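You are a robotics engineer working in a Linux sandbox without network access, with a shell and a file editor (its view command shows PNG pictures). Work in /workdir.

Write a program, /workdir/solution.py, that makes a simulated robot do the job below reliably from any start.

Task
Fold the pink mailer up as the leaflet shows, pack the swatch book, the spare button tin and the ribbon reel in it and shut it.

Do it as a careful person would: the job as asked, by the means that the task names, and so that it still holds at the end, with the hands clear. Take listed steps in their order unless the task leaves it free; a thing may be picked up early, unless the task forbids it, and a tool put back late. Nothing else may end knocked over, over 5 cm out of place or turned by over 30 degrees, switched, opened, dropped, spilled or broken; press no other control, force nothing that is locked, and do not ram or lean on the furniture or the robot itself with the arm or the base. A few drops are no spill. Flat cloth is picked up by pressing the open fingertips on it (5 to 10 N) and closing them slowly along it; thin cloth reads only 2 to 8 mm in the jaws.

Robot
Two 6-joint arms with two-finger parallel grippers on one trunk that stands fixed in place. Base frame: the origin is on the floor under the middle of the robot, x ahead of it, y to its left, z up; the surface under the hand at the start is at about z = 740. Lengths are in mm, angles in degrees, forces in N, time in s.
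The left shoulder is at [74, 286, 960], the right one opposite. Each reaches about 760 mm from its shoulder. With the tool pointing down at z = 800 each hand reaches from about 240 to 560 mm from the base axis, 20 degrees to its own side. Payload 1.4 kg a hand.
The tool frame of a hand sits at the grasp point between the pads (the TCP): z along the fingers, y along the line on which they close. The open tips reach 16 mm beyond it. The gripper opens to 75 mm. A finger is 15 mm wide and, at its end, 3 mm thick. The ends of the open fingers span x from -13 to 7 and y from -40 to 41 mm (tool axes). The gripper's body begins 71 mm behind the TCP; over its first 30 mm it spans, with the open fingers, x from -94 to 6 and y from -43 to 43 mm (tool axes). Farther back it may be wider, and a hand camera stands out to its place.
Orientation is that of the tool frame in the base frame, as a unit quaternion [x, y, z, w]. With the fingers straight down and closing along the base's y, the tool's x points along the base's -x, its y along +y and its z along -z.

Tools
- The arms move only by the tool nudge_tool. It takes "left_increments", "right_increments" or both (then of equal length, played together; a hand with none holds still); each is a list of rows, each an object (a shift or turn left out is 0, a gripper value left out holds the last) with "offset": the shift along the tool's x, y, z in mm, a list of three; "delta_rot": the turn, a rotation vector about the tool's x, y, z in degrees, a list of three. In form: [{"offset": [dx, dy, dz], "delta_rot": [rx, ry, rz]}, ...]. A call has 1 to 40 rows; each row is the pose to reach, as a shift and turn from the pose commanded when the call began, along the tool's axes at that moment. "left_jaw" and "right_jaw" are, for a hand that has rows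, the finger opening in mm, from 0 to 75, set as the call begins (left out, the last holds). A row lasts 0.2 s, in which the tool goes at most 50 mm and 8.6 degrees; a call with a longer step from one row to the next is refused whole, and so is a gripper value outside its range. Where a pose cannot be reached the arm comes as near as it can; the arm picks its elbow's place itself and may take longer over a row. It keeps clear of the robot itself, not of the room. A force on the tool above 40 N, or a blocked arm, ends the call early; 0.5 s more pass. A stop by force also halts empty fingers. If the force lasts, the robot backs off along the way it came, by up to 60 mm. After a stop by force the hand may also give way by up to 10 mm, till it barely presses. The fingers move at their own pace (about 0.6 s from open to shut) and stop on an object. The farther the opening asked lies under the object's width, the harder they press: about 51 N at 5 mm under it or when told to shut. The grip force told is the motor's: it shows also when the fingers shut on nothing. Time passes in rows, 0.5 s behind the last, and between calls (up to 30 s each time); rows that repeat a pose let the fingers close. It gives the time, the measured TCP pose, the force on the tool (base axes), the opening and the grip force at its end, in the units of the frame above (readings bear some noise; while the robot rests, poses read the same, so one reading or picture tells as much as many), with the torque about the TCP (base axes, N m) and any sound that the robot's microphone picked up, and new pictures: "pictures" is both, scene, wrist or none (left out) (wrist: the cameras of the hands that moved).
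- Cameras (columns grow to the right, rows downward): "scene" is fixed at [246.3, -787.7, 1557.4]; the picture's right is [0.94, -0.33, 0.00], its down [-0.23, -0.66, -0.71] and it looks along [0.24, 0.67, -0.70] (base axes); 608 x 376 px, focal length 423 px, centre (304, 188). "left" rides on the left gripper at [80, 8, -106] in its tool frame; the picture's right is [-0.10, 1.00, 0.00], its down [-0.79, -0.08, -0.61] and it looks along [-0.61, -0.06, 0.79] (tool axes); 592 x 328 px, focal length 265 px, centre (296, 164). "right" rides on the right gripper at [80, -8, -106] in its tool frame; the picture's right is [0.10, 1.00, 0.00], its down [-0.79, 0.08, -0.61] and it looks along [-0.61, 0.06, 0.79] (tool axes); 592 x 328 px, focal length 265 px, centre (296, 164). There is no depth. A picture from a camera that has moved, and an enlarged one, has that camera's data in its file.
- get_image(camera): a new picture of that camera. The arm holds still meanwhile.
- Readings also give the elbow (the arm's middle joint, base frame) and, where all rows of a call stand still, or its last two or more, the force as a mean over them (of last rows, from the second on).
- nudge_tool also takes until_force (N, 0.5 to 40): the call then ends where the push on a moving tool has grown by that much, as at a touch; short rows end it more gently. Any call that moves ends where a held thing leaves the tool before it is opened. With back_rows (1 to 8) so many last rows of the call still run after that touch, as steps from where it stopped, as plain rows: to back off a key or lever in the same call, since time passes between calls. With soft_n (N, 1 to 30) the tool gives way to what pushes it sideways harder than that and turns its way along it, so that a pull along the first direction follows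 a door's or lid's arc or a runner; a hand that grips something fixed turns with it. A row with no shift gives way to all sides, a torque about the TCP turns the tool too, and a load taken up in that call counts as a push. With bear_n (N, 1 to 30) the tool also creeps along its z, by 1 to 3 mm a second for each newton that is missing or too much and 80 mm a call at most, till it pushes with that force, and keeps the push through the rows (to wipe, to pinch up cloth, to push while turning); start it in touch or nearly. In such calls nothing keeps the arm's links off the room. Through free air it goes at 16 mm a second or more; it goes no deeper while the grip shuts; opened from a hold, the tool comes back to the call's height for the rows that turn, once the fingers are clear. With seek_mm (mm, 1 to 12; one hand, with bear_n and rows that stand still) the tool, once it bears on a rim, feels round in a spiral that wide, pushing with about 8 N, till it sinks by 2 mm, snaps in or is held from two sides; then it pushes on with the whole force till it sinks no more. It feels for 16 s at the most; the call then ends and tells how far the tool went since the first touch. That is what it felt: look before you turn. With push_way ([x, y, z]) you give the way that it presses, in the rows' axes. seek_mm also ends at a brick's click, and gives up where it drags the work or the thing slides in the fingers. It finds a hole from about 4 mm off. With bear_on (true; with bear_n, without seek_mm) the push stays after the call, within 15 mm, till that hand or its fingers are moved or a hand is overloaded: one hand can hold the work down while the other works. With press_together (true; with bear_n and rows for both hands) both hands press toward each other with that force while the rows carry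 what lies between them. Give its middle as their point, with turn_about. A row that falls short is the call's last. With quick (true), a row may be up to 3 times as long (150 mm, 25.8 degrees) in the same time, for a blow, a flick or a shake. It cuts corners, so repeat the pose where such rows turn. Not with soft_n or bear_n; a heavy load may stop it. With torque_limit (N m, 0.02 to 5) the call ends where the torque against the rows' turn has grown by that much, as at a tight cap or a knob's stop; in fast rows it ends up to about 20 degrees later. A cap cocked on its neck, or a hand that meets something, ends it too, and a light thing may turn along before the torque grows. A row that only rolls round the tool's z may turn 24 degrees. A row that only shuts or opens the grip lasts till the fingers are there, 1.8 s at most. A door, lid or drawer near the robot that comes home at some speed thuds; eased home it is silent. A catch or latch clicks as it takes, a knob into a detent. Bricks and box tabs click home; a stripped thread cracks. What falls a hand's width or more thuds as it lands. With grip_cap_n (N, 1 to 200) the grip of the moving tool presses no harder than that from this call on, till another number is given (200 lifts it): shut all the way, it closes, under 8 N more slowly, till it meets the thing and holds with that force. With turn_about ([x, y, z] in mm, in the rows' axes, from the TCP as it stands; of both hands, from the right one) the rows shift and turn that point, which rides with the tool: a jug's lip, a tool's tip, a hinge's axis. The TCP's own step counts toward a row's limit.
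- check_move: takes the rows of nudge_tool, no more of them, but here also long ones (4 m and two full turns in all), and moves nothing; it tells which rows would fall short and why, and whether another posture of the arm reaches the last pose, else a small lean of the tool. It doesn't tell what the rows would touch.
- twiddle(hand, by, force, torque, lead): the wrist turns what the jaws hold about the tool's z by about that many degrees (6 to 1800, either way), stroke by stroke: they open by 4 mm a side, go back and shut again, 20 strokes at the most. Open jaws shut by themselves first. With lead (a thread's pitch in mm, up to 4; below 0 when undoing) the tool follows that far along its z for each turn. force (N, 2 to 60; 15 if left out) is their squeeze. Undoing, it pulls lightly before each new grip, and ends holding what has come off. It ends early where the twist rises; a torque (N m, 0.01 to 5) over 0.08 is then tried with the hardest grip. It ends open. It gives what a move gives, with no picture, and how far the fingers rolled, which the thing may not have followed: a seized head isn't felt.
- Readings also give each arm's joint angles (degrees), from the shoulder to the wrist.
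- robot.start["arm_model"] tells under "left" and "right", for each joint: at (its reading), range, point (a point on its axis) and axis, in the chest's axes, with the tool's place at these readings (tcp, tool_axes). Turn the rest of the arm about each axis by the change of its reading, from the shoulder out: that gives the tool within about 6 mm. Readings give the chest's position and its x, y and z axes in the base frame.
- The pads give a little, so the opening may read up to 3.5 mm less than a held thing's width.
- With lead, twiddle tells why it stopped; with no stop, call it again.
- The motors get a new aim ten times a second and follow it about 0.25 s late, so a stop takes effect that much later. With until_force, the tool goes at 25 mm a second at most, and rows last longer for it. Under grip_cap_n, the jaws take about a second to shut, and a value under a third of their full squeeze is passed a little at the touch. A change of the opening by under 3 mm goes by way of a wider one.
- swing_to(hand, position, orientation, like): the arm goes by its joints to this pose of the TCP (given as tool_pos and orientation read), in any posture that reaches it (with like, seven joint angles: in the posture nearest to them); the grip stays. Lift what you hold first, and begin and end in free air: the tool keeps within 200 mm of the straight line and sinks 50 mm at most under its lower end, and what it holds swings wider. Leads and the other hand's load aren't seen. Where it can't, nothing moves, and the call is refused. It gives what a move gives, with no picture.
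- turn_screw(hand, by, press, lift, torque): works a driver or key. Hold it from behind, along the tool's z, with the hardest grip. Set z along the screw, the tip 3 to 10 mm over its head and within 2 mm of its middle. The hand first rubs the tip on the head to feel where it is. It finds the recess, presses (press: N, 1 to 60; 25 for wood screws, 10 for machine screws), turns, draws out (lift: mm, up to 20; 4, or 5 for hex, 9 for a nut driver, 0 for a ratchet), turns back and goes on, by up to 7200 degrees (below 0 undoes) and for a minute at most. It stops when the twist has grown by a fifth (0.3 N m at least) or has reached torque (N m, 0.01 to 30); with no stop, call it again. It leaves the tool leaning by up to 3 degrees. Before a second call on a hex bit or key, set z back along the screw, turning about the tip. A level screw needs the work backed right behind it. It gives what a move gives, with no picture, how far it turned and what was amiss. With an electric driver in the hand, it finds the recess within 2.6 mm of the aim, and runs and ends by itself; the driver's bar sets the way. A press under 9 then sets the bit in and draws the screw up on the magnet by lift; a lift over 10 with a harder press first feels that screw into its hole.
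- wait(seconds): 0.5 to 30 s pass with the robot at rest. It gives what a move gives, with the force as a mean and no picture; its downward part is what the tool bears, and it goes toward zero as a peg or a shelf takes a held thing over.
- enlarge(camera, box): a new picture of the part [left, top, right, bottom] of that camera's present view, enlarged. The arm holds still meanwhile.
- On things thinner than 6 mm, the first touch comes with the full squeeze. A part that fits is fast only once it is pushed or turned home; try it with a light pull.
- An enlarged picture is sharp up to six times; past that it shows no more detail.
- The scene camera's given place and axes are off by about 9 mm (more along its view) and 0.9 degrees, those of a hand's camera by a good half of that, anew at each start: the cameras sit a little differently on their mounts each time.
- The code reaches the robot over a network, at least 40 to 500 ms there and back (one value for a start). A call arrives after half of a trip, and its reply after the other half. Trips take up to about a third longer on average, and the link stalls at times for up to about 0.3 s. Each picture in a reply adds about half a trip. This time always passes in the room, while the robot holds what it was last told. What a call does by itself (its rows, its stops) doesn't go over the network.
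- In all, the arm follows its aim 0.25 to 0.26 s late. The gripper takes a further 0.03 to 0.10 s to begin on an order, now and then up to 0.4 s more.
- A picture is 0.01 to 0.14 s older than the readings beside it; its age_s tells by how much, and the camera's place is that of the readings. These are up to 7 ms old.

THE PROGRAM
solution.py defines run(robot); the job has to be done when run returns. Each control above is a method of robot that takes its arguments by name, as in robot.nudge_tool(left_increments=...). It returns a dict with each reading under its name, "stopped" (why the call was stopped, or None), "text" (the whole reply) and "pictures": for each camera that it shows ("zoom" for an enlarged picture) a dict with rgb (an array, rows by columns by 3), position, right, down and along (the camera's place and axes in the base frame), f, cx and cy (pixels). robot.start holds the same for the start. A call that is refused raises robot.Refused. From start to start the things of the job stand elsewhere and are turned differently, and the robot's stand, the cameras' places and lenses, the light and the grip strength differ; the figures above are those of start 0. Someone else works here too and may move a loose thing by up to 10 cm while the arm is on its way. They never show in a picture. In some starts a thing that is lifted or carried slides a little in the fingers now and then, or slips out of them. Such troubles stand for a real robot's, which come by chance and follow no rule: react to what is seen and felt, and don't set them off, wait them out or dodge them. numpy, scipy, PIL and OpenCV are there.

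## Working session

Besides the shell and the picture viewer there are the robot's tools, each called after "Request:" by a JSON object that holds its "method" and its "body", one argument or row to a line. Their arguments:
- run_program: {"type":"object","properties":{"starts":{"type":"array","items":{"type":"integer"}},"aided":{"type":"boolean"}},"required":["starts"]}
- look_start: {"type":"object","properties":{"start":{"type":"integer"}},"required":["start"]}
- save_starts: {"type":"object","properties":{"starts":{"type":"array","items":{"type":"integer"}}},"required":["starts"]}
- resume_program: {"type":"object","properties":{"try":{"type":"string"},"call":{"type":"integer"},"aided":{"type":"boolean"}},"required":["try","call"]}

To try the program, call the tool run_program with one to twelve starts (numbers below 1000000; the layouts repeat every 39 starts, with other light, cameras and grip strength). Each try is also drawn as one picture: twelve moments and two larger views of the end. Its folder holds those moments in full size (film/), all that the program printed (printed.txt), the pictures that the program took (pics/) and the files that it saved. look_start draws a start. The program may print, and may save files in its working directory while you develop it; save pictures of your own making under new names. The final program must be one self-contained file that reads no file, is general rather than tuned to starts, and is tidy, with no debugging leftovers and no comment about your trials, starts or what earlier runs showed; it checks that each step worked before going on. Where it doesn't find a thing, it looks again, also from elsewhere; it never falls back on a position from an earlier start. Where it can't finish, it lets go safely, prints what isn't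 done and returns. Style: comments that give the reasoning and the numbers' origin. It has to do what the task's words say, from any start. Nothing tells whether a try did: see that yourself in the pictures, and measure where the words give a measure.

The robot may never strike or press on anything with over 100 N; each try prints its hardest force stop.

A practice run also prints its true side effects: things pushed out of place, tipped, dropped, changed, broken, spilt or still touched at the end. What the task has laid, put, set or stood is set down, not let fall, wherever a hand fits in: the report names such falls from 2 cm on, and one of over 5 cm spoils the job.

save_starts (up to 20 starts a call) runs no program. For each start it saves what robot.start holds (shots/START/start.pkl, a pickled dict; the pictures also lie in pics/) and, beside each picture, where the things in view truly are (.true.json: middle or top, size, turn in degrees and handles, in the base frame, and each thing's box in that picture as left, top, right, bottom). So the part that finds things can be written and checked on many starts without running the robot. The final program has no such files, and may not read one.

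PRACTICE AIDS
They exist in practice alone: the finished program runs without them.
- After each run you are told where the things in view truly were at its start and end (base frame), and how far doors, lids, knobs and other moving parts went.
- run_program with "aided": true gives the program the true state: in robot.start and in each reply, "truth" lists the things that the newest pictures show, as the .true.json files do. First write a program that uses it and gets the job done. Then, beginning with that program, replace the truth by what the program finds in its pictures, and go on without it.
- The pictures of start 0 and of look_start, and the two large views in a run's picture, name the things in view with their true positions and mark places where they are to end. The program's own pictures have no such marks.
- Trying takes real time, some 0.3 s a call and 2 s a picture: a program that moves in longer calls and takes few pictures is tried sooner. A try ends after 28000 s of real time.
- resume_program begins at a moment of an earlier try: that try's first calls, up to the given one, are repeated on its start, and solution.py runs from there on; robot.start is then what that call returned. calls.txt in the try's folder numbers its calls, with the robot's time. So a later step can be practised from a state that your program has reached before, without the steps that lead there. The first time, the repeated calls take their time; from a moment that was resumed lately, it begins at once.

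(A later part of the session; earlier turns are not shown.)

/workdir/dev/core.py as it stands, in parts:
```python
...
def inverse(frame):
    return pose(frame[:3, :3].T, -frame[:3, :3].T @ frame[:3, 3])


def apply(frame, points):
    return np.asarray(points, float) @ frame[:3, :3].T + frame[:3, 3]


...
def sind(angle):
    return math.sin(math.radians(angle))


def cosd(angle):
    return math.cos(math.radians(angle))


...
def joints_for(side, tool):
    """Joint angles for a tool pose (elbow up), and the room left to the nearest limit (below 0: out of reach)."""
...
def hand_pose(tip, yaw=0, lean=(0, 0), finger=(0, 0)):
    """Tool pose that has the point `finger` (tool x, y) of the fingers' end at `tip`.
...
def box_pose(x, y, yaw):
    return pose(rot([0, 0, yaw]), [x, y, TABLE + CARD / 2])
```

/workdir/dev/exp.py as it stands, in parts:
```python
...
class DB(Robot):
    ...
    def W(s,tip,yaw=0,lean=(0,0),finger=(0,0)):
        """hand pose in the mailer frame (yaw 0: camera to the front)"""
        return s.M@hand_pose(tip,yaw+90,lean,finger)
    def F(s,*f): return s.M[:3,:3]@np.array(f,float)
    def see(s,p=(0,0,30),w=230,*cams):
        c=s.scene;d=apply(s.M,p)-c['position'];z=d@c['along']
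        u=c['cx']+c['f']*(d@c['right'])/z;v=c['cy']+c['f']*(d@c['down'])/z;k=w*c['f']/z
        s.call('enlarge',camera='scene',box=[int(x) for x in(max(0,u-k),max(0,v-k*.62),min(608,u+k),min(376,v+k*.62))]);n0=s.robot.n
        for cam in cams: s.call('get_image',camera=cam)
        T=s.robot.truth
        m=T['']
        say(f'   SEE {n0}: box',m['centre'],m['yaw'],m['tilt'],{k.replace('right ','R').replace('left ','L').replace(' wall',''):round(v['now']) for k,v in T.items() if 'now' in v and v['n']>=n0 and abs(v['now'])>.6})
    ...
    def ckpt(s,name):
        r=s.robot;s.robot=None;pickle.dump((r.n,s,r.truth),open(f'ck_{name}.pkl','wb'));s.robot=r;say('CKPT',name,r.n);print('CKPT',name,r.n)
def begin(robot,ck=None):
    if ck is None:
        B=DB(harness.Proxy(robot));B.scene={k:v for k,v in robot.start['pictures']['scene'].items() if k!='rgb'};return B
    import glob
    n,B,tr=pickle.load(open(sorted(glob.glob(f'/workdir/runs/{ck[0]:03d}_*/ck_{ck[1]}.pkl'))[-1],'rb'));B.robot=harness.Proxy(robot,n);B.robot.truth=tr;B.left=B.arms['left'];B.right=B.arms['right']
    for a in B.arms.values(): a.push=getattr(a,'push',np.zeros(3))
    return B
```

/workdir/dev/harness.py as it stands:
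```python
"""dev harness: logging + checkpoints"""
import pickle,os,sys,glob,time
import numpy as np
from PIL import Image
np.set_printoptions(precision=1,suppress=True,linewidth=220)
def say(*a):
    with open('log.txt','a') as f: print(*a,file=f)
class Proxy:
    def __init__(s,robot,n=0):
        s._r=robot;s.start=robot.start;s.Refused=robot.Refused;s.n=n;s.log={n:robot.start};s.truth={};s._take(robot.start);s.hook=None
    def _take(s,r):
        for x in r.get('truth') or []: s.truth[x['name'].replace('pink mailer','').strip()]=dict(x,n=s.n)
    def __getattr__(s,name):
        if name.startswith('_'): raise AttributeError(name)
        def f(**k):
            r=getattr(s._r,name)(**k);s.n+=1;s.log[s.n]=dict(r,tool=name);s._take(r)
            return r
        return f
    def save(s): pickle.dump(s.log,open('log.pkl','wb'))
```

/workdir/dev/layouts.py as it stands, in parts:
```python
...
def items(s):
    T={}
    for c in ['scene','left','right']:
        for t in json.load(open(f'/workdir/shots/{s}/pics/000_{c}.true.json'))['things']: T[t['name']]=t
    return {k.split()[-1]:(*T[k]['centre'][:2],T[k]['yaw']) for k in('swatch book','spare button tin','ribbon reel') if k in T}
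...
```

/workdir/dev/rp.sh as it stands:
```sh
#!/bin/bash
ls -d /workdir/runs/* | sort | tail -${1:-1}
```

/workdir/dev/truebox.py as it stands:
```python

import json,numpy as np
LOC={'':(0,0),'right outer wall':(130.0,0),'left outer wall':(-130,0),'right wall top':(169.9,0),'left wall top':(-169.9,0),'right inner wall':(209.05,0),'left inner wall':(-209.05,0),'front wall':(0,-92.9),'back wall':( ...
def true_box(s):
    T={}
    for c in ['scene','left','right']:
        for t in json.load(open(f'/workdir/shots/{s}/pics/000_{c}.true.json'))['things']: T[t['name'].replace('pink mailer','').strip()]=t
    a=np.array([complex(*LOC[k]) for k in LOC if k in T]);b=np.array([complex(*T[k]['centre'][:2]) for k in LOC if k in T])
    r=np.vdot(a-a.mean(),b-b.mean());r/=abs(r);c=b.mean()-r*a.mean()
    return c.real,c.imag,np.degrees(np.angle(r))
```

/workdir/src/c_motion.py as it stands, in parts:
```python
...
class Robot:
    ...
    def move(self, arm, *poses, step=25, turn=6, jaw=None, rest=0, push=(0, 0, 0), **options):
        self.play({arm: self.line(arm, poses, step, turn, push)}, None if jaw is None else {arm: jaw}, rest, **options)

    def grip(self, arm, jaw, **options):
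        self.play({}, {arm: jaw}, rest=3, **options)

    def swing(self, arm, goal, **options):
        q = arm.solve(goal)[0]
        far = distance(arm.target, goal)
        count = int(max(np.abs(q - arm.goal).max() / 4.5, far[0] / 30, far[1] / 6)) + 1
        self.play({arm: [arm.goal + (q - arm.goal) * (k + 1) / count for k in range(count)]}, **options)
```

View /workdir/dev/a.png

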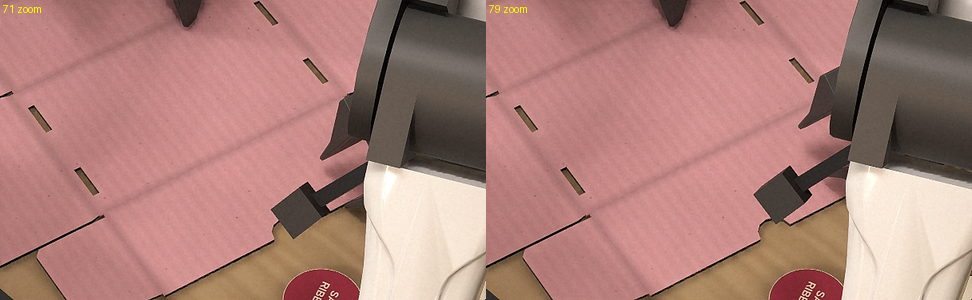

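```bash
cd /workdir; cat > solution.py <<'E'
import sys
sys.path.insert(0,'/workdir/dev')
from exp import *
def run(robot):
    B=begin(robot,(15,'cal'))
    try: go(B)
    finally: B.robot.save()
def go(B):
    L,R=B.left,B.right;W=B.W;F=B.F
    B.grip(L,0);B.grip(R,30)
    B.swing(L,W((40,45,80),-60,(0,30)))
    B.move(L,W((40,45,8),-60,(0,30)));B.move(L,W((40,45,2),-60,(0,30)),step=8,push=F(0,0,-14))
    B.ckpt('hold')
    P=lambda r,z,l=8:W((45,-56.5-r,z),-90,(0,-l),(0,-15))
    B.swing(R,P(82,100))
    for top,N in((10,4),(20,4),(30,4),(45,4)):
        B.tag=f'top{top}'
        now=B.robot.truth['front wall']['now'];z0=73*sind(now)
        if now>6: break
        B.move(R,P(80,20));B.move(R,P(80,z0-1),step=5,push=F(0,0,-1.5 if z0<2 else 0))
        B.move(R,P(72,z0-1),step=4,push=F(0,N,-1 if z0<2 else 0))
        for t in np.arange(5,top+1,5):
            if t<now+2: continue
            B.move(R,P(72*cosd(t),72*sind(t)),step=4,push=F(0,N*cosd(t)+sind(t),cosd(t)-N*sind(t)))
            if t%10==0 or t==top: B.see((0,-60,30),150)
        B.move(R,P(90,72*sind(t)),step=8);B.see((0,-60,30),150);say(B.robot.truth['front wall']['now'])
E
```

```text
(no output)
```

Request:
{"method": "resume_program", "body": {
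  "try": "runs/015_start16",
  "call": 60,
  "aided": true
}}

```text
start 16: the program ran to its end; ended at 218 s after 58 calls; force stops 0; side effects: mailer is still touched; picture: runs/019_start16/film.png
truly, at the start (base frame, mm): pink mailer middle [399.0, 109.0, 741.0], turned -14.0 degrees; swatch book middle [300.0, 452.0, 748.0], turned 52.0 degrees; pink mailer inside top [400.0, 113.0, 743.0], turned -14.0 degrees; spare button tin middle [408.0, -145.0, 748.0], turned -2.0 degrees; ribbon reel middle [335.0, -71.0, 748.0], turned -163.0 degrees; pink mailer left front ear middle [264.0, 49.0, 741.0], turned to -0.0 degrees (shut 90.0, open 0.0); pink mailer front wall middle [376.0, 19.0, 741.0], turned to 0.0 degrees (shut 90.0, open 0.0); pink mailer left back ear middle [309.0, 226.0, 741.0], turned to 0.0 degrees (shut 90.0, open 0.0); pink mailer left lid wing middle [338.0, 314.0, 741.0], turned to 0.0 degrees (shut 90.0, open 0.0); pink mailer left outer wall middle [273.0, 141.0, 741.0], turned to -0.0 degrees (shut 90.0, open 0.0); pink mailer left wall top middle [234.0, 151.0, 741.0], turned to 0.0 degrees (shut 90.0, open 0.0); pink mailer back wall middle [421.0, 200.0, 741.0], turned to -0.0 degrees (shut 90.0, open 0.0); pink mailer left inner wall middle [196.0, 161.0, 741.0], turned to 0.0 degrees (shut 90.0, open 0.0); pink mailer lid middle [444.0, 288.0, 741.0], turned to -0.0 degrees (shut 90.0, open 0.0); pink mailer right front ear middle [488.0, -8.0, 741.0], turned to -0.0 degrees (shut 90.0, open 0.0); pink mailer tuck flap middle [465.0, 373.0, 741.0], turned to -0.0 degrees (shut 90.0, open 0.0)
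truly, at the end (base frame, mm): pink mailer middle [399.0, 109.0, 741.0], turned -14.0 degrees; swatch book middle [300.0, 452.0, 748.0], turned 52.0 degrees; pink mailer inside top [400.0, 113.0, 743.0], turned -14.0 degrees; spare button tin middle [408.0, -145.0, 748.0], turned -2.0 degrees; ribbon reel middle [335.0, -71.0, 748.0], turned -163.0 degrees; pink mailer back wall middle [422.0, 200.0, 741.0], turned to 0.0 degrees (shut 90.0, open 0.0); pink mailer right back ear middle [533.0, 170.0, 742.0], turned to 0.1 degrees (shut 90.0, open 0.0); pink mailer front wall middle [376.0, 20.0, 742.0], turned to 0.5 degrees (shut 90.0, open 0.0); pink mailer right front ear middle [488.0, -8.0, 742.0], turned to -0.0 degrees (shut 90.0, open 0.0); pink mailer right outer wall middle [525.0, 77.0, 742.0], turned to 0.2 degrees (shut 90.0, open 0.0); pink mailer lid middle [444.0, 288.0, 742.0], turned to 0.1 degrees (shut 90.0, open 0.0); pink mailer right wall top middle [563.0, 68.0, 742.0], turned to -0.0 degrees (shut 90.0, open 0.0); pink mailer right lid wing middle [550.0, 261.0, 742.0], turned to 0.0 degrees (shut 90.0, open 0.0); pink mailer left back ear middle [310.0, 227.0, 742.0], turned to 0.0 degrees (shut 90.0, open 0.0); pink mailer left front ear middle [265.0, 49.0, 742.0], turned to -0.0 degrees (shut 90.0, open 0.0); pink mailer left outer wall middle [273.0, 141.0, 742.0], turned to 0.0 degrees (shut 90.0, open 0.0)
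truly, parts that move: pink mailer left front ear turns from 90 (shut) to 0 (open) degrees: -0 at the start, -0 to -0 on the way, -0 at the end; pink mailer front wall turns from 90 (shut) to 0 (open) degrees: 0 at the start, 0 to 5.5 on the way, 0.5 at the end; pink mailer left back ear turns from 90 (shut) to 0 (open) degrees: 0 at the start, 0 to 0 on the way, 0 at the end; pink mailer left lid wing turns from 90 (shut) to 0 (open) degrees: 0 at the start, 0 to 0 on the way, 0 at the end; pink mailer left outer wall turns from 90 (shut) to 0 (open) degrees: -0 at the start, -0 to 0.5 on the way, 0 at the end; pink mailer left wall top turns from 90 (shut) to 0 (open) degrees: 0 at the start, 0 to 0 on the way, 0 at the end; pink mailer back wall turns from 90 (shut) to 0 (open) degrees: -0 at the start, -0 to 5.2 on the way, 0 at the end; pink mailer left inner wall turns from 90 (shut) to 0 (open) degrees: 0 at the start, 0 to 0 on the way, 0 at the end
CKPT hold 65
```

```bash
cd /workdir; cat $(dev/rp.sh)/log.txt | tail -n +5| cut -c1-200
```

```text
[65]  l tip[37.9 47.7  2.1] off[-0.9  1.7  1. ] F[  0.6  -0.  -12.8] Fr[-0.3  0.1 16.5] o0.0 
CKPT hold 65
[66]  r tip[  47.4 -122.8  103.5] off[2.4 0.8 1.4] F[-0.1 -0.2  0. ] Fr[-1.6 -2.2  0.5] o30.0 
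[67] top10 r tip[  46.  -122.3   22.9] off[ 1.  -0.7  0.8] F[0.1 0.1 0.1] Fr[-0.7 -0.3  0. ] o30.0 
[68] top10 r tip[  44.1 -126.     1.5] off[-0.9 -4.3  0.4] F[-0.   0.3 -1.1] Fr[ 0.3 -1.1  5.1] o30.0 
[69] top10 r tip[  46.7 -112.     2.6] off[1.7 1.5 1.5] F[-0.1  3.5 -1.1] Fr[-1.9 -5.8  1. ] o30.4 
[70] top10 r tip[  47.3 -111.4    6.3] off[ 2.3  1.9 -2. ] F[-0.   3.4  1.3] Fr[ 1.4 -3.  -1.4] o30.4 
[71] top10 r tip[  47.3 -111.4    8.4] off[ 2.3  1.1 -6.2] F[-0.2  2.8  2.1] Fr[-0.8 -4.  -1.1] o30.4 
   SEE 72: box [399.0, 109.0, 742.0] -14.0 0 {'front': 2}
[73] top10 r tip[  41.3 -134.2    9.3] off[-3.7 -2.6 -5.3] F[ 0.  -0.4  1.5] Fr[0.8 1.7 0.2] o30.0 
   SEE 74: box [399.0, 109.0, 741.0] -14.0 0 {'front': 1}
0.9
[75] top20 r tip[  46.3 -124.3   20.8] off[ 1.3 -2.6 -1.3] F[-0.3 -0.2  0.5] Fr[-1.8 -2.4  1.3] o30.0 
[76] top20 r tip[  43.5 -127.4    1.4] off[-1.5 -5.7 -0.8] F[-0.1  0.2 -0.9] Fr[-0.  -1.5  3.4] o30.1 
[77] top20 r tip[  47.2 -111.8    3. ] off[2.1 1.8 0.7] F[-0.1  3.3 -1.4] Fr[-0.6 -4.8  0.6] o30.4 
[78] top20 r tip[  47.5 -111.4    7.4] off[ 2.5  2.  -1. ] F[-0.   3.6  0.5] Fr[ 0.3 -4.6 -0.7] o30.4 
[79] top20 r tip[  47.7 -110.9    9.4] off[ 2.7  1.6 -5.2] F[-0.1  3.1  1.1] Fr[-0.1 -4.2 -1.6] o30.4 
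   SEE 80: box [399.0, 109.0, 742.0] -14.0 1 {'front': 3, 'back': 1}
[81] top20 r tip[  47.6 -110.9   13.6] off[ 2.6  0.2 -7.1] F[-0.2  3.2  1.4] Fr[ 0.3 -4.4 -2.2] o30.4 
[82] top20 r tip[  47.3 -110.3   17.8] off[ 2.3 -1.1 -9. ] F[-0.2  3.2  1.9] Fr[ 0.3 -3.4 -2.7] o30.4 
   SEE 83: box [399.0, 109.0, 744.0] -14.0 3 {'front': 4, 'back': 3}
[84] top20 r tip[  41.5 -135.2   22.6] off[-3.5 -3.5 -4.2] F[0.1 0.1 1.3] Fr[ 1.1  1.4 -1.4] o30.0 
   SEE 85: box [399.0, 109.0, 741.0] -14.0 0 {}
0.3
[86] top30 r tip[  48.9 -121.    25.5] off[3.9 0.6 3.4] F[-0.3  0.4 -0.6] Fr[-2.2 -1.6  0. ] o30.0 
[87] top30 r tip[  44.2 -126.     1.4] off[-0.8 -4.3 -0.1] F[-0.1  0.2 -0.8] Fr[-0.3 -2.   2.9] o30.0 
[88] top30 r tip[  47.2 -111.7    2.9] off[2.2 1.9 1.4] F[ 0.1  3.8 -1.6] Fr[-1.6 -6.2  0.9] o30.4 
[89] top30 r tip[  47.7 -111.3    5.6] off[ 2.7  2.1 -2.8] F[-0.   3.4  1.1] Fr[ 1.1 -3.8 -0.8] o30.4 
[90] top30 r tip[  47.7 -111.2   10.1] off[ 2.7  1.3 -4.5] F[-0.1  3.3  1.5] Fr[ 0.2 -4.5 -1.2] o30.4 
   SEE 91: box [399.0, 109.0, 742.0] -14.0 1 {'front': 3, 'back': 1}
[92] top30 r tip[  47.6 -110.8   12.6] off[ 2.6  0.3 -8.1] F[-0.2  3.1  1.8] Fr[-0.1 -4.2 -1.4] o30.4 
[93] top30 r tip[  47.4 -110.5   17.6] off[ 2.3 -1.2 -9.2] F[-0.3  3.1  1.8] Fr[-0.  -3.9 -1.9] o30.3 
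   SEE 94: box [399.0, 109.0, 744.0] -14.0 3 {'front': 4, 'back': 3}
[95] top30 r tip[  47.4 -109.8   23.7] off[ 2.4 -3.  -8.8] F[-0.3  3.5  1.4] Fr[-0.1 -2.5 -1.3] o30.4 
[96] top30 r tip[  47.4 -109.2   26.8] off[  2.4  -5.3 -11.3] F[-0.5  3.3  1.9] Fr[ 0.2 -3.1 -1.8] o30.4 
   SEE 97: box [399.0, 110.0, 747.0] -14.0 5 {'front': 6, 'back': 5, 'Router': 1}
[98] top30 r tip[  42.  -134.1   33.7] off[-3.  -2.5 -4.4] F[0.2 0.2 1.1] Fr[0.9 0.6 0.2] o30.0 
   SEE 99: box [399.0, 109.0, 741.0] -14.0 0 {}
0.1
[100] top45 r tip[  49.4 -122.7   28. ] off[ 4.4 -1.1  5.9] F[-0.3  1.  -2.5] Fr[ 0.4 -0.7  1. ] o30.0 
[101] top45 r tip[  44.  -126.3    1.4] off[-1.  -4.7  0.2] F[-0.1  0.3 -1. ] Fr[-1.1 -2.1  2.4] o30.0 
[102] top45 r tip[  48.1 -112.     2.8] off[3.1 1.5 1.5] F[-0.2  3.6 -1.5] Fr[-1.  -5.7  0.8] o30.4 
[103] top45 r tip[  48.7 -111.1    7.4] off[ 3.7  2.3 -1. ] F[-0.1  3.8  0.5] Fr[ 0.9 -4.4 -0.8] o30.4 
[104] top45 r tip[  48.5 -111.    10.2] off[ 3.5  1.5 -4.5] F[-0.2  3.3  1.1] Fr[ 0.3 -4.3 -1.6] o30.4 
   SEE 105: box [399.0, 109.0, 742.0] -14.0 1 {'front': 3, 'back': 1}
[106] top45 r tip[  48.5 -110.7   15.8] off[ 3.5  0.5 -4.9] F[-0.3  3.3  1.1] Fr[ 0.  -4.1 -1.7] o30.3 
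[107] top45 r tip[ 49.2 -92.7  25.4] off[ 4.2 16.5 -1.3] F[-0.2  0.6  2.4] Fr[ 0.5  0.6 -0.8] o30.0 
   SEE 108: box [399.0, 109.0, 741.0] -14.0 0 {}
[109] top45 r tip[ 52.8 -85.3  33.9] off[ 7.8 21.6  1.3] F[-0.5 -0.   1.9] Fr[ 0.2 -0.4 -0.8] o30.0 
[110] top45 r tip[ 51.9 -83.1  38.2] off[ 6.9 20.8  0.1] F[-0.5 -0.2  1.7] Fr[-0.6 -1.  -0.2] o30.0 
   SEE 111: box [399.0, 109.0, 741.0] -14.0 0 {}
[112] top45 r tip[ 51.9 -80.3  44.8] off[ 6.9 20.2  1.4] F[-0.4  0.   0.8] Fr[-0.9 -1.6  0. ] o30.0 
[113] top45 r tip[ 50.2 -77.2  48.9] off[ 5.1 19.5  0.4] F[-0.4 -0.5  1. ] Fr[-1.  -1.6  0.1] o30.0 
   SEE 114: box [399.0, 109.0, 741.0] -14.0 0 {}
[115] top45 r tip[ 50.5 -74.1  56. ] off[ 5.5 18.3  3. ] F[-0.3  0.3 -0.5] Fr[-0.9 -1.8 -1.3] o30.0 
   SEE 116: box [399.0, 109.0, 741.0] -14.0 0 {}
[117] top45 r tip[  42.6 -132.2   49.4] off[-2.4 -0.6 -3.6] F[ 0.1 -0.2  1.2] Fr[0.5 0.9 0.3] o30.0 
   SEE 118: box [399.0, 109.0, 741.0] -14.0 0 {}
0.5
```

```bash
cd /workdir; cat > solution.py <<'E'
import sys
sys.path.insert(0,'/workdir/dev')
from exp import *
def run(robot):
    B=begin(robot,(15,'cal'))
    try: go(B)
    finally: B.robot.save()
def go(B):
    L,R=B.left,B.right;W=B.W;F=B.F
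    B.grip(L,0);B.grip(R,20)
    B.swing(L,W((40,-42,80),-60,(0,30)))
    B.move(L,W((40,-42,8),-60,(0,30)));B.move(L,W((40,-42,2),-60,(0,30)),step=8,push=F(0,0,-20))
    B.ckpt('hold')
    P=lambda r,z,l=8:W((45,-56.5-r,z),-90,(0,-l),(0,-10))
    B.swing(R,P(82,100))
    for top,N in((20,8),(30,8),(45,8)):
        B.tag=f'top{top}'
        now=B.robot.truth['front wall']['now'];z0=73*sind(now)
        if now>6: break
        B.move(R,P(80,20));B.move(R,P(80,z0-1),step=5,push=F(0,0,-1.5 if z0<2 else 0))
        B.move(R,P(72,z0-1),step=4,push=F(0,N,-1 if z0<2 else 0))
        for t in np.arange(5,top+1,5):
            if t<now+2: continue
            f=min(4,t*.25)
            B.move(R,P(72*cosd(t),72*sind(t)),step=5,push=F(0,N*cosd(t)+f*sind(t),f*cosd(t)-N*sind(t)))
            B.see((0,-60,30),150)
            if B.robot.truth['front wall']['now']<t/3-1: break
        B.move(R,P(90,72*sind(t)),step=8);B.see((0,-60,30),150);say(B.robot.truth['front wall']['now'])
E
```

```text
(no output)
```

Request:
{"method": "resume_program", "body": {
  "try": "runs/015_start16",
  "call": 60,
  "aided": true
}}

```text
start 16: the program crashed; ended at 170 s after 16 calls; force stops 0; side effects: mailer is still touched; picture: runs/020_start16/film.png
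truly, at the start (base frame, mm): pink mailer middle [399.0, 109.0, 741.0], turned -14.0 degrees; swatch book middle [300.0, 452.0, 748.0], turned 52.0 degrees; pink mailer inside top [400.0, 113.0, 743.0], turned -14.0 degrees; spare button tin middle [408.0, -145.0, 748.0], turned -2.0 degrees; ribbon reel middle [335.0, -71.0, 748.0], turned -163.0 degrees; pink mailer left front ear middle [264.0, 49.0, 741.0], turned to -0.0 degrees (shut 90.0, open 0.0); pink mailer front wall middle [376.0, 19.0, 741.0], turned to 0.0 degrees (shut 90.0, open 0.0); pink mailer left back ear middle [309.0, 226.0, 741.0], turned to 0.0 degrees (shut 90.0, open 0.0); pink mailer left lid wing middle [338.0, 314.0, 741.0], turned to 0.0 degrees (shut 90.0, open 0.0); pink mailer left outer wall middle [273.0, 141.0, 741.0], turned to -0.0 degrees (shut 90.0, open 0.0); pink mailer left wall top middle [234.0, 151.0, 741.0], turned to 0.0 degrees (shut 90.0, open 0.0); pink mailer back wall middle [421.0, 200.0, 741.0], turned to -0.0 degrees (shut 90.0, open 0.0); pink mailer left inner wall middle [196.0, 161.0, 741.0], turned to 0.0 degrees (shut 90.0, open 0.0); pink mailer lid middle [444.0, 288.0, 741.0], turned to -0.0 degrees (shut 90.0, open 0.0); pink mailer right front ear middle [488.0, -8.0, 741.0], turned to -0.0 degrees (shut 90.0, open 0.0); pink mailer tuck flap middle [465.0, 373.0, 741.0], turned to -0.0 degrees (shut 90.0, open 0.0)
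truly, at the end (base frame, mm): pink mailer middle [399.0, 109.0, 742.0], turned -14.0 degrees; swatch book middle [300.0, 452.0, 748.0], turned 52.0 degrees; pink mailer inside top [400.0, 113.0, 743.0], turned -14.0 degrees; spare button tin middle [408.0, -145.0, 748.0], turned -2.0 degrees; ribbon reel middle [335.0, -71.0, 748.0], turned -163.0 degrees; pink mailer front wall middle [376.0, 19.0, 742.0], turned to -0.0 degrees (shut 90.0, open 0.0); pink mailer right front ear middle [488.0, -8.0, 742.0], turned to 0.0 degrees (shut 90.0, open 0.0); pink mailer right outer wall middle [525.0, 77.0, 742.0], turned to 0.0 degrees (shut 90.0, open 0.0); pink mailer back wall middle [421.0, 200.0, 742.0], turned to 0.0 degrees (shut 90.0, open 0.0); pink mailer right wall top middle [563.0, 68.0, 742.0], turned to -0.0 degrees (shut 90.0, open 0.0); pink mailer right back ear middle [533.0, 170.0, 742.0], turned to 0.0 degrees (shut 90.0, open 0.0); pink mailer left front ear middle [265.0, 49.0, 742.0], turned to 0.0 degrees (shut 90.0, open 0.0); pink mailer left outer wall middle [273.0, 141.0, 742.0], turned to 0.0 degrees (shut 90.0, open 0.0); pink mailer right inner wall middle [601.0, 58.0, 742.0], turned to -0.0 degrees (shut 90.0, open 0.0); pink mailer left back ear middle [309.0, 226.0, 742.0], turned to -0.0 degrees (shut 90.0, open 0.0); pink mailer left wall top middle [234.0, 151.0, 742.0], turned to -0.0 degrees (shut 90.0, open 0.0)
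truly, parts that move: pink mailer left front ear turns from 90 (shut) to 0 (open) degrees: -0 at the start, -0 to -0 on the way, 0 at the end; pink mailer front wall turns from 90 (shut) to 0 (open) degrees: 0 at the start, 0 to 9.2 on the way, -0 at the end; pink mailer left back ear turns from 90 (shut) to 0 (open) degrees: 0 at the start, 0 to 0 on the way, -0 at the end; pink mailer left lid wing turns from 90 (shut) to 0 (open) degrees: 0 at the start, 0 to 0 on the way, 0 at the end; pink mailer left outer wall turns from 90 (shut) to 0 (open) degrees: -0 at the start, -0 to -0 on the way, 0 at the end; pink mailer left wall top turns from 90 (shut) to 0 (open) degrees: 0 at the start, 0 to 0 on the way, -0 at the end; pink mailer back wall turns from 90 (shut) to 0 (open) degrees: -0 at the start, -0 to -0 on the way, 0 at the end; pink mailer left inner wall turns from 90 (shut) to 0 (open) degrees: 0 at the start, 0 to 0 on the way, 0 at the end
CKPT hold 65
Traceback (most recent call last):
  File "solution.py", line 6, in run
    try: go(B)
         ~~^^^
  File "solution.py", line 25, in go
    B.move(R,P(72*cosd(t),72*sind(t)),step=5,push=F(0,N*cosd(t)+f*sind(t),f*cosd(t)-N*sind(t)))
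    ~~~~~~^^^^^^^^^^^^^^^^^^^^^^^^^^^^^^^^^^^^^^^^^^^^^^^^^^^^^^^^^^^^^^^^^^^^^^^^^^^^^^^^^^^^^
  File "/workdir/dev/core.py", line 284, in move
    self.play({arm: self.line(arm, poses, step, turn, push)}, None if jaw is None else {arm: jaw}, rest, **options)
    ~~~~~~~~~^^^^^^^^^^^^^^^^^^^^^^^^^^^^^^^^^^^^^^^^^^^^^^^^^^^^^^^^^^^^^^^^^^^^^^^^^^^^^^^^^^^^^^^^^^^^^^^^^^^^^^
  File "/workdir/dev/exp.py", line 7, in play
    try: Robot.play(s,rows,jaws,rest,**o)
         ~~~~~~~~~~^^^^^^^^^^^^^^^^^^^^^^
  File "/workdir/dev/core.py", line 281, in play
    raise Trouble("a move ended early: " + str(reply["stopped"] or [k for k in reply if "hand" in k]))
core.Trouble: a move ended early: stopped in row 2 (right hand): the arm was blocked (hand on something outside); the commanded pose is now the measured one
```

```bash
cd /workdir; cat $(dev/rp.sh)/log.txt | tail -n +5| cut -c1-200
```

```text
[65]  l tip[ 36.7 -37.8   1.1] off[4.  0.  3.2] F[  0.3  -0.2 -19. ] Fr[ 0.7  1.  23.4] o0.0 
CKPT hold 65
[66]  r tip[  46.9 -129.5  101.2] off[ 1.9 -0.9 -0.1] F[-0.1  0.   0.3] Fr[-1.7 -1.   0.3] o19.9 
[67] top20 r tip[  45.3 -127.4   22.1] off[ 0.3 -0.8  0.7] F[ 0.3  0.2 -0.1] Fr[-1.6  0.1  0. ] o19.9 
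[68] top20 r tip[  44.2 -130.9    0.8] off[-0.8 -4.3  0.4] F[-0.   0.4 -1.3] Fr[0.5 0.3 7.1] o19.9 
[69] top20 r tip[  47.4 -115.3    2.4] off[2.3 2.8 1.8] F[-0.1  7.4 -1.5] Fr[-2.1 -9.6  0.9] o20.7 
[70] top20 r tip[  48.1 -114.4    5. ] off[ 3.1  3.6 -2.8] F[-0.2  6.8  1.2] Fr[ 2.  -7.1 -1.5] o20.8 
   SEE 71: box [399.0, 109.0, 741.0] -14.0 0 {'front': 1}
[72] top20 r tip[  48.1 -114.2   10.9] off[ 3.1  3.  -3.1] F[-0.1  7.3  1.7] Fr[-1.1 -8.4 -0.7] o20.8 
   SEE 73: box [399.0, 109.0, 741.0] -14.0 0 {'front': 6}
[74] top20 r tip[  48.2 -113.4   15.7] off[ 3.1  2.4 -4.5] F[-0.2  7.5  2.4] Fr[ 0.1 -7.7 -1.8] o20.8 
   SEE 75: box [399.0, 109.0, 741.0] -14.0 0 {'front': 9}
[76] top20 r tip[  45.6 -119.4   17.3] off[13.1 62.9 13.1] F[0. 0. 0.] Fr[ 0.3 -0.1  0.1] o19.9 stopped in row 2 (right hand): the arm was blocked (hand on something outside); the commanded pose is no
```

```bash
cd /workdir
cat > solution.py <<'E'
import sys
sys.path.insert(0,'/workdir/dev')
from exp import *
def run(robot):
    B=begin(robot,(9,'cal'))
    try: go(B)
    finally: B.robot.save()
def go(B):
    L,R=B.left,B.right;W=B.W;F=B.F
    B.grip(L,0);B.grip(R,30)
    B.swing(L,W((75,0,80),-30,(-35,0)))
    B.move(L,W((75,0,8),-30,(-35,0)));B.move(L,W((75,0,2),-30,(-35,0)),step=8,push=F(0,0,-16))
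    P=lambda r,z,l=8:W((93.2+r,0,z),0,(l,0),(0,-15))
    B.swing(R,P(162,100))
    B.move(R,P(160,20));B.move(R,P(160,-1),step=5,push=F(0,0,-1.5))
    B.move(R,P(151,-1),step=4,push=F(-3,0,-1))
    B.move(R,P(150,20),step=4,push=F(-3,0,1));B.see((140,0,30),150)
    B.move(R,P(151,2),step=4,push=F(-3,0,-.5));B.move(R,P(160,2),step=4);B.see((140,0,30),150)
    say({k:v['now'] for k,v in B.robot.truth.items() if k.startswith('right') and 'wall' in k})
    B.move(R,P(162,10,35));B.move(R,P(160,0,35),step=4,push=F(0,0,-1.5))
    B.move(R,P(146,0,35),step=4,push=F(-2,0,-1))
    B.move(R,P(140,15,40),step=4);B.move(R,P(125,35,50),step=4);B.see((140,0,30),150)
    if B.robot.truth['right outer wall']['now']<5: return
    B.grip(R,70);P=lambda r,z,l=8:W((93.2+r,0,z),0,(l,0),(0,-35))
    B.move(R,P(125,35,50),step=6)
    B.ckpt('under')
    A=lambda t:P(122*cosd(t),122*sind(t),50)
    cur=15
    for top in(30,45,60,80,100):
        B.tag=f'to{top}'
        B.move(R,*[A(t) for t in np.arange(cur,top+1,5)],step=8);B.see((140,0,30),150)
        cur=max(5,top-60)
        B.move(R,*[A(t) for t in np.arange(top,cur-1,-5)],step=8);B.see((140,0,30),150)
E
cat > /tmp/t.py <<'E'
import sys;sys.path.insert(0,'/workdir/dev')
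from core import *
from truebox import true_box
M=box_pose(*true_box(15))
W=lambda tip,yaw=0,lean=(0,0),finger=(0,0):M@hand_pose(tip,yaw+90,lean,finger)
print(apply(inverse(M)@W((0,0,0),0),[0,15,16]))
for y in (-90,-60,-30,0,60,180): print(y,joints_for(1,W((75,0,5),y,(-35,0)))[1],[round(joints_for(-1,W((x,0,z),y,(l,0)))[1]) for x,z,l in((250,0,8),(220,35,50),(70,120,50))])
E
python3 /tmp/t.py
```

```text
[-1.50000000e+01  8.20295803e-16  7.10542736e-15]
-90 68.93271472816767 [39, 35, 24]
-60 67.54585441826632 [52, 33, 38]
-30 66.19964785212974 [49, 31, 38]
0 64.97703833386086 [49, 31, 38]
60 5.702311634036704 [52, 35, 39]
180 0.6844605763721461 [-58, -34, -50]
```

Request:
{"method": "resume_program", "body": {
  "try": "runs/009_start15",
  "call": 60,
  "aided": true
}}

```text
start 15: the program ran to its end; ended at 201 s after 20 calls; force stops 0; side effects: mailer is still touched; picture: runs/021_start15/film.png
truly, at the start (base frame, mm): pink mailer middle [359.0, 21.0, 741.0], turned -78.0 degrees; swatch book middle [436.0, 341.0, 748.0], turned -110.0 degrees; pink mailer inside top [363.0, 22.0, 743.0], turned -78.0 degrees; spare button tin middle [519.0, -206.0, 748.0], turned 67.0 degrees; ribbon reel middle [386.0, -317.0, 748.0], turned 162.0 degrees; pink mailer left wall top middle [325.0, 187.0, 741.0], turned to 0.0 degrees (shut 90.0, open 0.0); pink mailer left outer wall middle [333.0, 148.0, 741.0], turned to -0.0 degrees (shut 90.0, open 0.0); pink mailer left inner wall middle [317.0, 225.0, 741.0], turned to 0.0 degrees (shut 90.0, open 0.0); pink mailer left back ear middle [426.0, 152.0, 741.0], turned to 0.0 degrees (shut 90.0, open 0.0); pink mailer right front ear middle [293.0, -111.0, 741.0], turned to -0.0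 degrees (shut 90.0, open 0.0); pink mailer left front ear middle [246.0, 115.0, 741.0], turned to -0.0 degrees (shut 90.0, open 0.0); pink mailer right outer wall middle [386.0, -107.0, 741.0], turned to -0.0 degrees (shut 90.0, open 0.0); pink mailer right wall top middle [394.0, -146.0, 741.0], turned to 0.0 degrees (shut 90.0, open 0.0); pink mailer left lid wing middle [517.0, 165.0, 741.0], turned to 0.0 degrees (shut 90.0, open 0.0); pink mailer right inner wall middle [402.0, -184.0, 741.0], turned to 0.0 degrees (shut 90.0, open 0.0); pink mailer back wall middle [450.0, 40.0, 741.0], turned to -0.0 degrees (shut 90.0, open 0.0)
truly, at the end (base frame, mm): pink mailer middle [359.0, 21.0, 741.0], turned -78.0 degrees; swatch book middle [436.0, 341.0, 748.0], turned -110.0 degrees; pink mailer inside top [363.0, 22.0, 743.0], turned -78.0 degrees; spare button tin middle [519.0, -206.0, 748.0], turned 67.0 degrees; ribbon reel middle [386.0, -317.0, 748.0], turned 162.0 degrees; pink mailer right inner wall middle [402.0, -184.0, 743.0], turned to 0.4 degrees (shut 90.0, open 0.0); pink mailer right outer wall middle [386.0, -106.0, 742.0], turned to 0.4 degrees (shut 90.0, open 0.0); pink mailer right wall top middle [394.0, -146.0, 742.0], turned to 0.3 degrees (shut 90.0, open 0.0); pink mailer right back ear middle [472.0, -73.0, 741.0], turned to 0.0 degrees (shut 90.0, open 0.0); pink mailer right front ear middle [293.0, -111.0, 742.0], turned to 0.0 degrees (shut 90.0, open 0.0); pink mailer back wall middle [450.0, 40.0, 741.0], turned to 0.0 degrees (shut 90.0, open 0.0); pink mailer front wall middle [268.0, 2.0, 741.0], turned to 0.0 degrees (shut 90.0, open 0.0); pink mailer right lid wing middle [562.0, -49.0, 741.0], turned to 0.0 degrees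 (shut 90.0, open 0.0); pink mailer left outer wall middle [333.0, 148.0, 741.0], turned to -0.0 degrees (shut 90.0, open 0.0); pink mailer lid middle [540.0, 58.0, 742.0], turned to -0.0 degrees (shut 90.0, open 0.0); pink mailer left back ear middle [426.0, 152.0, 742.0], turned to -0.0 degrees (shut 90.0, open 0.0)
truly, parts that move: pink mailer left wall top turns from 90 (shut) to 0 (open) degrees: 0 at the start, 0 to 0 on the way, 0 at the end; pink mailer left outer wall turns from 90 (shut) to 0 (open) degrees: -0 at the start, -0 to -0 on the way, -0 at the end; pink mailer left inner wall turns from 90 (shut) to 0 (open) degrees: 0 at the start, 0 to 0 on the way, 0 at the end; pink mailer left back ear turns from 90 (shut) to 0 (open) degrees: 0 at the start, 0 to 0 on the way, -0 at the end; pink mailer right front ear turns from 90 (shut) to 0 (open) degrees: -0 at the start, -0 to -0 on the way, 0 at the end; pink mailer left front ear turns from 90 (shut) to 0 (open) degrees: -0 at the start, -0 to -0 on the way, -0 at the end; pink mailer right outer wall turns from 90 (shut) to 0 (open) degrees: -0 at the start, -0 to 4.7 on the way, 0.4 at the end; pink mailer right wall top turns from 90 (shut) to 0 (open) degrees: 0 at the start, 0 to 2.7 on the way, 0.3 at the end
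```

```bash
cd /workdir; cat $(dev/rp.sh)/log.txt | tail -n +5| cut -c1-200
```

```text
[65]  l tip[68.9 -3.6  0.6] off[5.8 6.7 6.4] F[  0.4   0.3 -15. ] Fr[ 0.   0.2 19.6] o0.0 
[66]  r tip[241.7   1.4 102.8] off[1.4 1.4 0.7] F[-0.1  0.  -0.2] Fr[ 0.1 -1.4  0.1] o30.1 
[67]  r tip[239.2  -0.2  22.5] off[ 0.9 -0.2  0.4] F[ 0.2 -0.2  0.1] Fr[-0.4  1.2  0.8] o30.1 
[68]  r tip[238.5  -1.2   1.4] off[ 0.2 -1.2  0.3] F[ 0.1  0.1 -1. ] Fr[ 0.6 -0.8  4. ] o30.1 
[69]  r tip[226.7  -1.3   2. ] off[-2.7 -1.3  0.9] F[-2.1 -0.1 -1.6] Fr[3.5 1.9 2.2] o30.4 
[70]  r tip[225.8  -1.9  21. ] off[-2.6 -1.9 -1.1] F[-2.1  0.3  1. ] Fr[ 0.8 -1.8 -0.4] o30.1 
   SEE 71: box [359.0, 21.0, 741.0] -78.0 0 {'Router': 5, 'Rwall top': 3, 'Rinner': 2}
[72]  r tip[225.3  -1.4   4.3] off[-4.  -1.4  0.2] F[-2.2  0.1 -0. ] Fr[1.5 1.  0.8] o30.1 
[73]  r tip[237.7  -2.7   4.2] off[-0.6 -2.7  0.1] F[-0.1  0.3 -0.4] Fr[-0.6 -1.4  0.4] o30.1 
   SEE 74: box [359.0, 21.0, 741.0] -78.0 0 {'Rinner': 1}
{'right outer wall': 0.1, 'right wall top': 0.6, 'right inner wall': 0.7}
[75]  r tip[242.7   0.3  19.5] off[-0.2  0.3  0.8] F[-0.3  0.2 -0.2] Fr[-1.4 -0.8  0.9] o30.1 
[76]  r tip[243.1   0.3   9.2] off[2.2 0.3 0.6] F[-0.2  0.2 -0.9] Fr[1.8 0.8 4.6] o29.7 
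[77]  r tip[229.1   0.5   9.5] off[2.2 0.5 0.9] F[-2.7 -0.1 -2.2] Fr[4.3 0.6 2.2] o30.1 
[78]  r tip[221.1  -0.1  24.1] off[-0.6 -0.1 -0.6] F[0.  0.1 0.4] Fr[-0.2  0.6 -0.7] o30.1 
[79]  r tip[208.2   0.2  46.7] off[-0.3  0.2  0.2] F[0.  0.2 0.4] Fr[-1.2 -0.6  0.2] o30.1 
   SEE 80: box [359.0, 21.0, 741.0] -78.0 0 {}
```

```bash
cd /workdir; cat > solution.py <<'E'
import sys
sys.path.insert(0,'/workdir/dev')
from exp import *
def run(robot):
    B=begin(robot,(9,'cal'))
    try: go(B)
    finally: B.robot.save()
def go(B):
    L,R=B.left,B.right;W=B.W;F=B.F
    B.grip(L,0);B.grip(R,30)
    B.swing(L,W((75,0,80),-30,(-35,0)))
    B.move(L,W((75,0,8),-30,(-35,0)));B.move(L,W((75,0,2),-30,(-35,0)),step=8,push=F(0,0,-16))
    B.ckpt('hold')
    P=lambda r,z,l=6,roll=3,yaw=4:W((93.2+r,0,z),yaw,(l,roll),(-6.5,-15))
    B.swing(R,P(162,100))
    B.move(R,P(160,20));B.move(R,P(160,-1),step=5,push=F(0,0,-1.5))
    B.move(R,P(151,-1),step=4,push=F(-3.5,0,-1))
    B.move(R,P(150,16),step=4,push=F(-3.5,0,1));B.see((240,0,30),80)
    B.move(R,P(150,16,6,-22),step=4,turn=4,push=F(-3.5,0,1));B.see((240,0,30),80)
    B.move(R,P(150,16,15,-22,-12),P(150,16,45,-22,-12),step=4,turn=4,push=F(-3.5,0,1));B.see((240,0,30),80)
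    B.move(R,P(135,20,50,-10,-5),step=4);B.move(R,P(125,35,50,0,0),step=4);B.see((240,0,30),80)
    if B.robot.truth['right outer wall']['now']<5: return
    B.grip(R,70);P=lambda r,z,l=8:W((93.2+r,0,z),0,(l,0),(0,-35))
    B.move(R,P(125,35,50),step=6)
    B.ckpt('under')
    A=lambda t:P(122*cosd(t),122*sind(t),50)
    cur=15
    for top in(30,45,60,80,100):
        B.tag=f'to{top}'
        B.move(R,*[A(t) for t in np.arange(cur,top+1,5)],step=8);B.see((140,0,30),150)
        cur=max(5,top-60)
        B.move(R,*[A(t) for t in np.arange(top,cur-1,-5)],step=8);B.see((140,0,30),150)
E
```

```text
(no output)
```

Request:
{"method": "resume_program", "body": {
  "try": "runs/009_start15",
  "call": 60,
  "aided": true
}}

```text
start 15: the program ran to its end; ended at 257 s after 40 calls; force stops 0; side effects: mailer is still touched; picture: runs/022_start15/film.png
truly, at the start (base frame, mm): pink mailer middle [359.0, 21.0, 741.0], turned -78.0 degrees; swatch book middle [436.0, 341.0, 748.0], turned -110.0 degrees; pink mailer inside top [363.0, 22.0, 743.0], turned -78.0 degrees; spare button tin middle [519.0, -206.0, 748.0], turned 67.0 degrees; ribbon reel middle [386.0, -317.0, 748.0], turned 162.0 degrees; pink mailer left wall top middle [325.0, 187.0, 741.0], turned to 0.0 degrees (shut 90.0, open 0.0); pink mailer left outer wall middle [333.0, 148.0, 741.0], turned to -0.0 degrees (shut 90.0, open 0.0); pink mailer left inner wall middle [317.0, 225.0, 741.0], turned to 0.0 degrees (shut 90.0, open 0.0); pink mailer left back ear middle [426.0, 152.0, 741.0], turned to 0.0 degrees (shut 90.0, open 0.0); pink mailer right front ear middle [293.0, -111.0, 741.0], turned to -0.0 degrees (shut 90.0, open 0.0); pink mailer left front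 ear middle [246.0, 115.0, 741.0], turned to -0.0 degrees (shut 90.0, open 0.0); pink mailer right outer wall middle [386.0, -107.0, 741.0], turned to -0.0 degrees (shut 90.0, open 0.0); pink mailer right wall top middle [394.0, -146.0, 741.0], turned to 0.0 degrees (shut 90.0, open 0.0); pink mailer left lid wing middle [517.0, 165.0, 741.0], turned to 0.0 degrees (shut 90.0, open 0.0); pink mailer right inner wall middle [402.0, -184.0, 741.0], turned to 0.0 degrees (shut 90.0, open 0.0); pink mailer back wall middle [450.0, 40.0, 741.0], turned to -0.0 degrees (shut 90.0, open 0.0)
truly, at the end (base frame, mm): pink mailer middle [359.0, 21.0, 741.0], turned -78.0 degrees; swatch book middle [436.0, 341.0, 748.0], turned -110.0 degrees; pink mailer inside top [363.0, 22.0, 743.0], turned -78.0 degrees; spare button tin middle [519.0, -206.0, 748.0], turned 67.0 degrees; ribbon reel middle [386.0, -317.0, 748.0], turned 162.0 degrees; pink mailer right inner wall middle [394.0, -149.0, 825.0], turned to 1.4 degrees (shut 90.0, open 0.0); pink mailer right outer wall middle [383.0, -96.0, 767.0], turned to 45.1 degrees (shut 90.0, open 0.0); pink mailer right wall top middle [389.0, -123.0, 796.0], turned to 1.3 degrees (shut 90.0, open 0.0); pink mailer right back ear middle [472.0, -73.0, 742.0], turned to 0.0 degrees (shut 90.0, open 0.0); pink mailer right front ear middle [293.0, -110.0, 742.0], turned to 0.0 degrees (shut 90.0, open 0.0); pink mailer back wall middle [450.0, 40.0, 741.0], turned to 0.0 degrees (shut 90.0, open 0.0); pink mailer front wall middle [268.0, 2.0, 742.0], turned to 0.0 degrees (shut 90.0, open 0.0); pink mailer right lid wing middle [562.0, -49.0, 741.0], turned to 0.0 degrees (shut 90.0, open 0.0); pink mailer left outer wall middle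 [333.0, 148.0, 741.0], turned to -0.0 degrees (shut 90.0, open 0.0); pink mailer lid middle [540.0, 58.0, 742.0], turned to -0.0 degrees (shut 90.0, open 0.0); pink mailer left back ear middle [426.0, 152.0, 742.0], turned to -0.0 degrees (shut 90.0, open 0.0)
truly, parts that move: pink mailer left wall top turns from 90 (shut) to 0 (open) degrees: 0 at the start, 0 to 0 on the way, 0 at the end; pink mailer left outer wall turns from 90 (shut) to 0 (open) degrees: -0 at the start, -0 to -0 on the way, -0 at the end; pink mailer left inner wall turns from 90 (shut) to 0 (open) degrees: 0 at the start, 0 to 0 on the way, 0 at the end; pink mailer left back ear turns from 90 (shut) to 0 (open) degrees: 0 at the start, 0 to 0 on the way, -0 at the end; pink mailer right front ear turns from 90 (shut) to 0 (open) degrees: -0 at the start, -0 to -0 on the way, 0 at the end; pink mailer left front ear turns from 90 (shut) to 0 (open) degrees: -0 at the start, -0 to -0 on the way, -0 at the end; pink mailer right outer wall turns from 90 (shut) to 0 (open) degrees: -0 at the start, -0 to 89.2 on the way, 45.1 at the end; pink mailer right wall top turns from 90 (shut) to 0 (open) degrees: 0 at the start, 0 to 10.1 on the way, 1.3 at the end
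CKPT hold 65
CKPT under 80
```

```bash
cd /workdir; cat $(dev/rp.sh)/log.txt | tail -n +5| cut -c1-200
```

```text
[65]  l tip[69.1 -3.4  0.6] off[6.  7.  6.4] F[  0.5   0.2 -15.4] Fr[-0.2  0.4 19.4] o0.0 
CKPT hold 65
[66]  r tip[241.8  -7.4 102.3] off[1.  0.1 0.3] F[ 0.  -0.   0.1] Fr[ 0.2 -1.5  0.4] o30.1 
[67]  r tip[239.2  -7.8  22.1] off[ 0.4 -0.3  0.2] F[0.2 0.  0.3] Fr[ 0.9 -0.5  1.4] o30.1 
[68]  r tip[239.2  -7.9   1.2] off[ 0.4 -0.4  0.3] F[ 0.1 -0.  -1. ] Fr[0.5 0.2 4.7] o30.1 
[69]  r tip[226.5  -8.6   1.6] off[-3.3 -1.1  0.6] F[-2.4 -0.1 -1.5] Fr[3.  0.1 1.5] o30.4 
[70]  r tip[225.9  -9.3  16.8] off[-2.9 -1.9 -1.1] F[-2.5  0.4  0.8] Fr[ 3.2  0.3 -0.2] o30.4 
   SEE 71: box [359.0, 21.0, 741.0] -78.0 0 {'Router': 3, 'Rwall top': 2, 'Rinner': 2}
[72]  r tip[225.6  -7.9  14.5] off[-3.  -0.6 -0.1] F[-2.8  0.7  0.1] Fr[ 3.4  0.7 -0.8] o30.4 
   SEE 73: box [359.0, 21.0, 741.0] -78.0 0 {'Router': 3, 'Rwall top': 3, 'Rinner': 2}
[74]  r tip[221.1  -7.   32. ] off[-10.2  -1.7   6. ] F[-0.9 -0.   0.6] Fr[-1.  -0.1  0.5] o30.1 
   SEE 75: box [359.0, 21.0, 741.0] -78.0 0 {'Router': 7, 'Rwall top': 4, 'Rinner': 4}
[76]  r tip[220.7  -6.9  29.9] off[ 2.8 -0.7 -1.1] F[-0.5  0.1  0.3] Fr[ 0.1 -1.4  0.9] o30.1 
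[77]  r tip[213.7  -6.3  45. ] off[ 5.2  0.2 -1.5] F[-1.3  0.5 -0.2] Fr[-0.4 -1.  -0.4] o30.1 
   SEE 78: box [359.0, 21.0, 741.0] -78.0 0 {'Router': 11, 'Rwall top': 7, 'Rinner': 6}
[79]  r tip[213.6  -6.1  45. ] off[ 5.   0.4 -1.5] F[-1.2  0.5 -0.1] Fr[ 0.1 -0.4  0.8] o70.3 
[80]  r tip[202.   -2.5  56.4] off[ 6.3 -2.5 -5.4] F[-1.6  0.6 -0. ] Fr[ 0.4 -0.9 -1. ] o70.3 
CKPT under 80
[81] to30 r tip[181.6  -2.8  79.6] off[ 5.3 -2.8 -8.2] F[-0.7  0.3  1.1] Fr[ 1.4  0.8 -1.6] o70.3 
   SEE 82: box [359.0, 21.0, 741.0] -78.0 0 {'Router': 18, 'Rwall top': 10, 'Rinner': 9}
[83] to30 r tip[194.2  -0.1  36.1] off[ 2.  -0.1 -1.4] F[-0.8  0.1  0.4] Fr[-0.3 -0.6  0.3] o70.3 
   SEE 84: box [359.0, 21.0, 741.0] -78.0 0 {'Router': 8, 'Rwall top': 3, 'Rinner': 3}
[85] to45 r tip[162.7  -2.4 105.3] off[ 5.7 -2.4 -7.8] F[-1.   0.4  0.8] Fr[1.7 0.9 0.1] o70.3 
   SEE 86: box [359.0, 21.0, 741.0] -78.0 0 {'Router': 35, 'Rwall top': 8, 'Rinner': 7}
[87] to45 r tip[192.4   0.4  38.1] off[0.1 0.4 0.6] F[-0.4  0.2  0.1] Fr[-0.7 -1.2 -0.1] o70.0 
   SEE 88: box [359.0, 21.0, 741.0] -78.0 0 {'Router': 14, 'Rwall top': 1, 'Rinner': 1}
[89] to60 r tip[137.   -1.1 126.2] off[ 5.3 -1.1 -6.2] F[-0.8 -0.3  0.7] Fr[2.2 2.4 0.5] o70.3 
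   SEE 90: box [359.0, 21.0, 741.0] -78.0 0 {'Router': 53, 'Rwall top': 5, 'Rinner': 4}
[91] to60 r tip[191.1   1.5  39.2] off[-1.2  1.5  1.8] F[-0.   0.2 -0.1] Fr[-1.4 -0.6  0.9] o70.0 
   SEE 92: box [359.0, 21.0, 741.0] -78.0 0 {'Router': 24, 'Rwall top': 1, 'Rinner': 1}
[93] to80 r tip[ 97.1   0.2 140.7] off[ 5.2  0.2 -6.3] F[-1.  -0.1  0.4] Fr[1.9 1.7 0.2] o70.3 
   SEE 94: box [359.0, 21.0, 741.0] -78.0 0 {'Router': 74, 'Rwall top': 4, 'Rinner': 4}
[95] to80 r tip[184.1   0.6  69.9] off[-1.2  0.6  1.3] F[-0.2 -0.  -0.4] Fr[ 0.2 -2.7  1. ] o70.0 
   SEE 96: box [359.0, 21.0, 741.0] -78.0 0 {'Router': 35, 'Rwall top': 1, 'Rinner': 1}
[97] to100 r tip[ 66.1   0.1 143. ] off[16.6  0.1 -4. ] F[-7.3  1.1 -3.3] Fr[6.8 0.6 2.8] o70.3 
   SEE 98: box [359.0, 21.0, 741.0] -78.0 0 {'Router': 89, 'Rwall top': 4, 'Rinner': 3}
[99] to100 r tip[163.1  -1.2 106. ] off[-1.  -1.2  0.7] F[-0.1  0.6  0.1] Fr[-0.7 -0.6 -0.3] o70.0 
   SEE 100: box [359.0, 21.0, 741.0] -78.0 0 {'Router': 45, 'Rwall top': 1, 'Rinner': 1}
```

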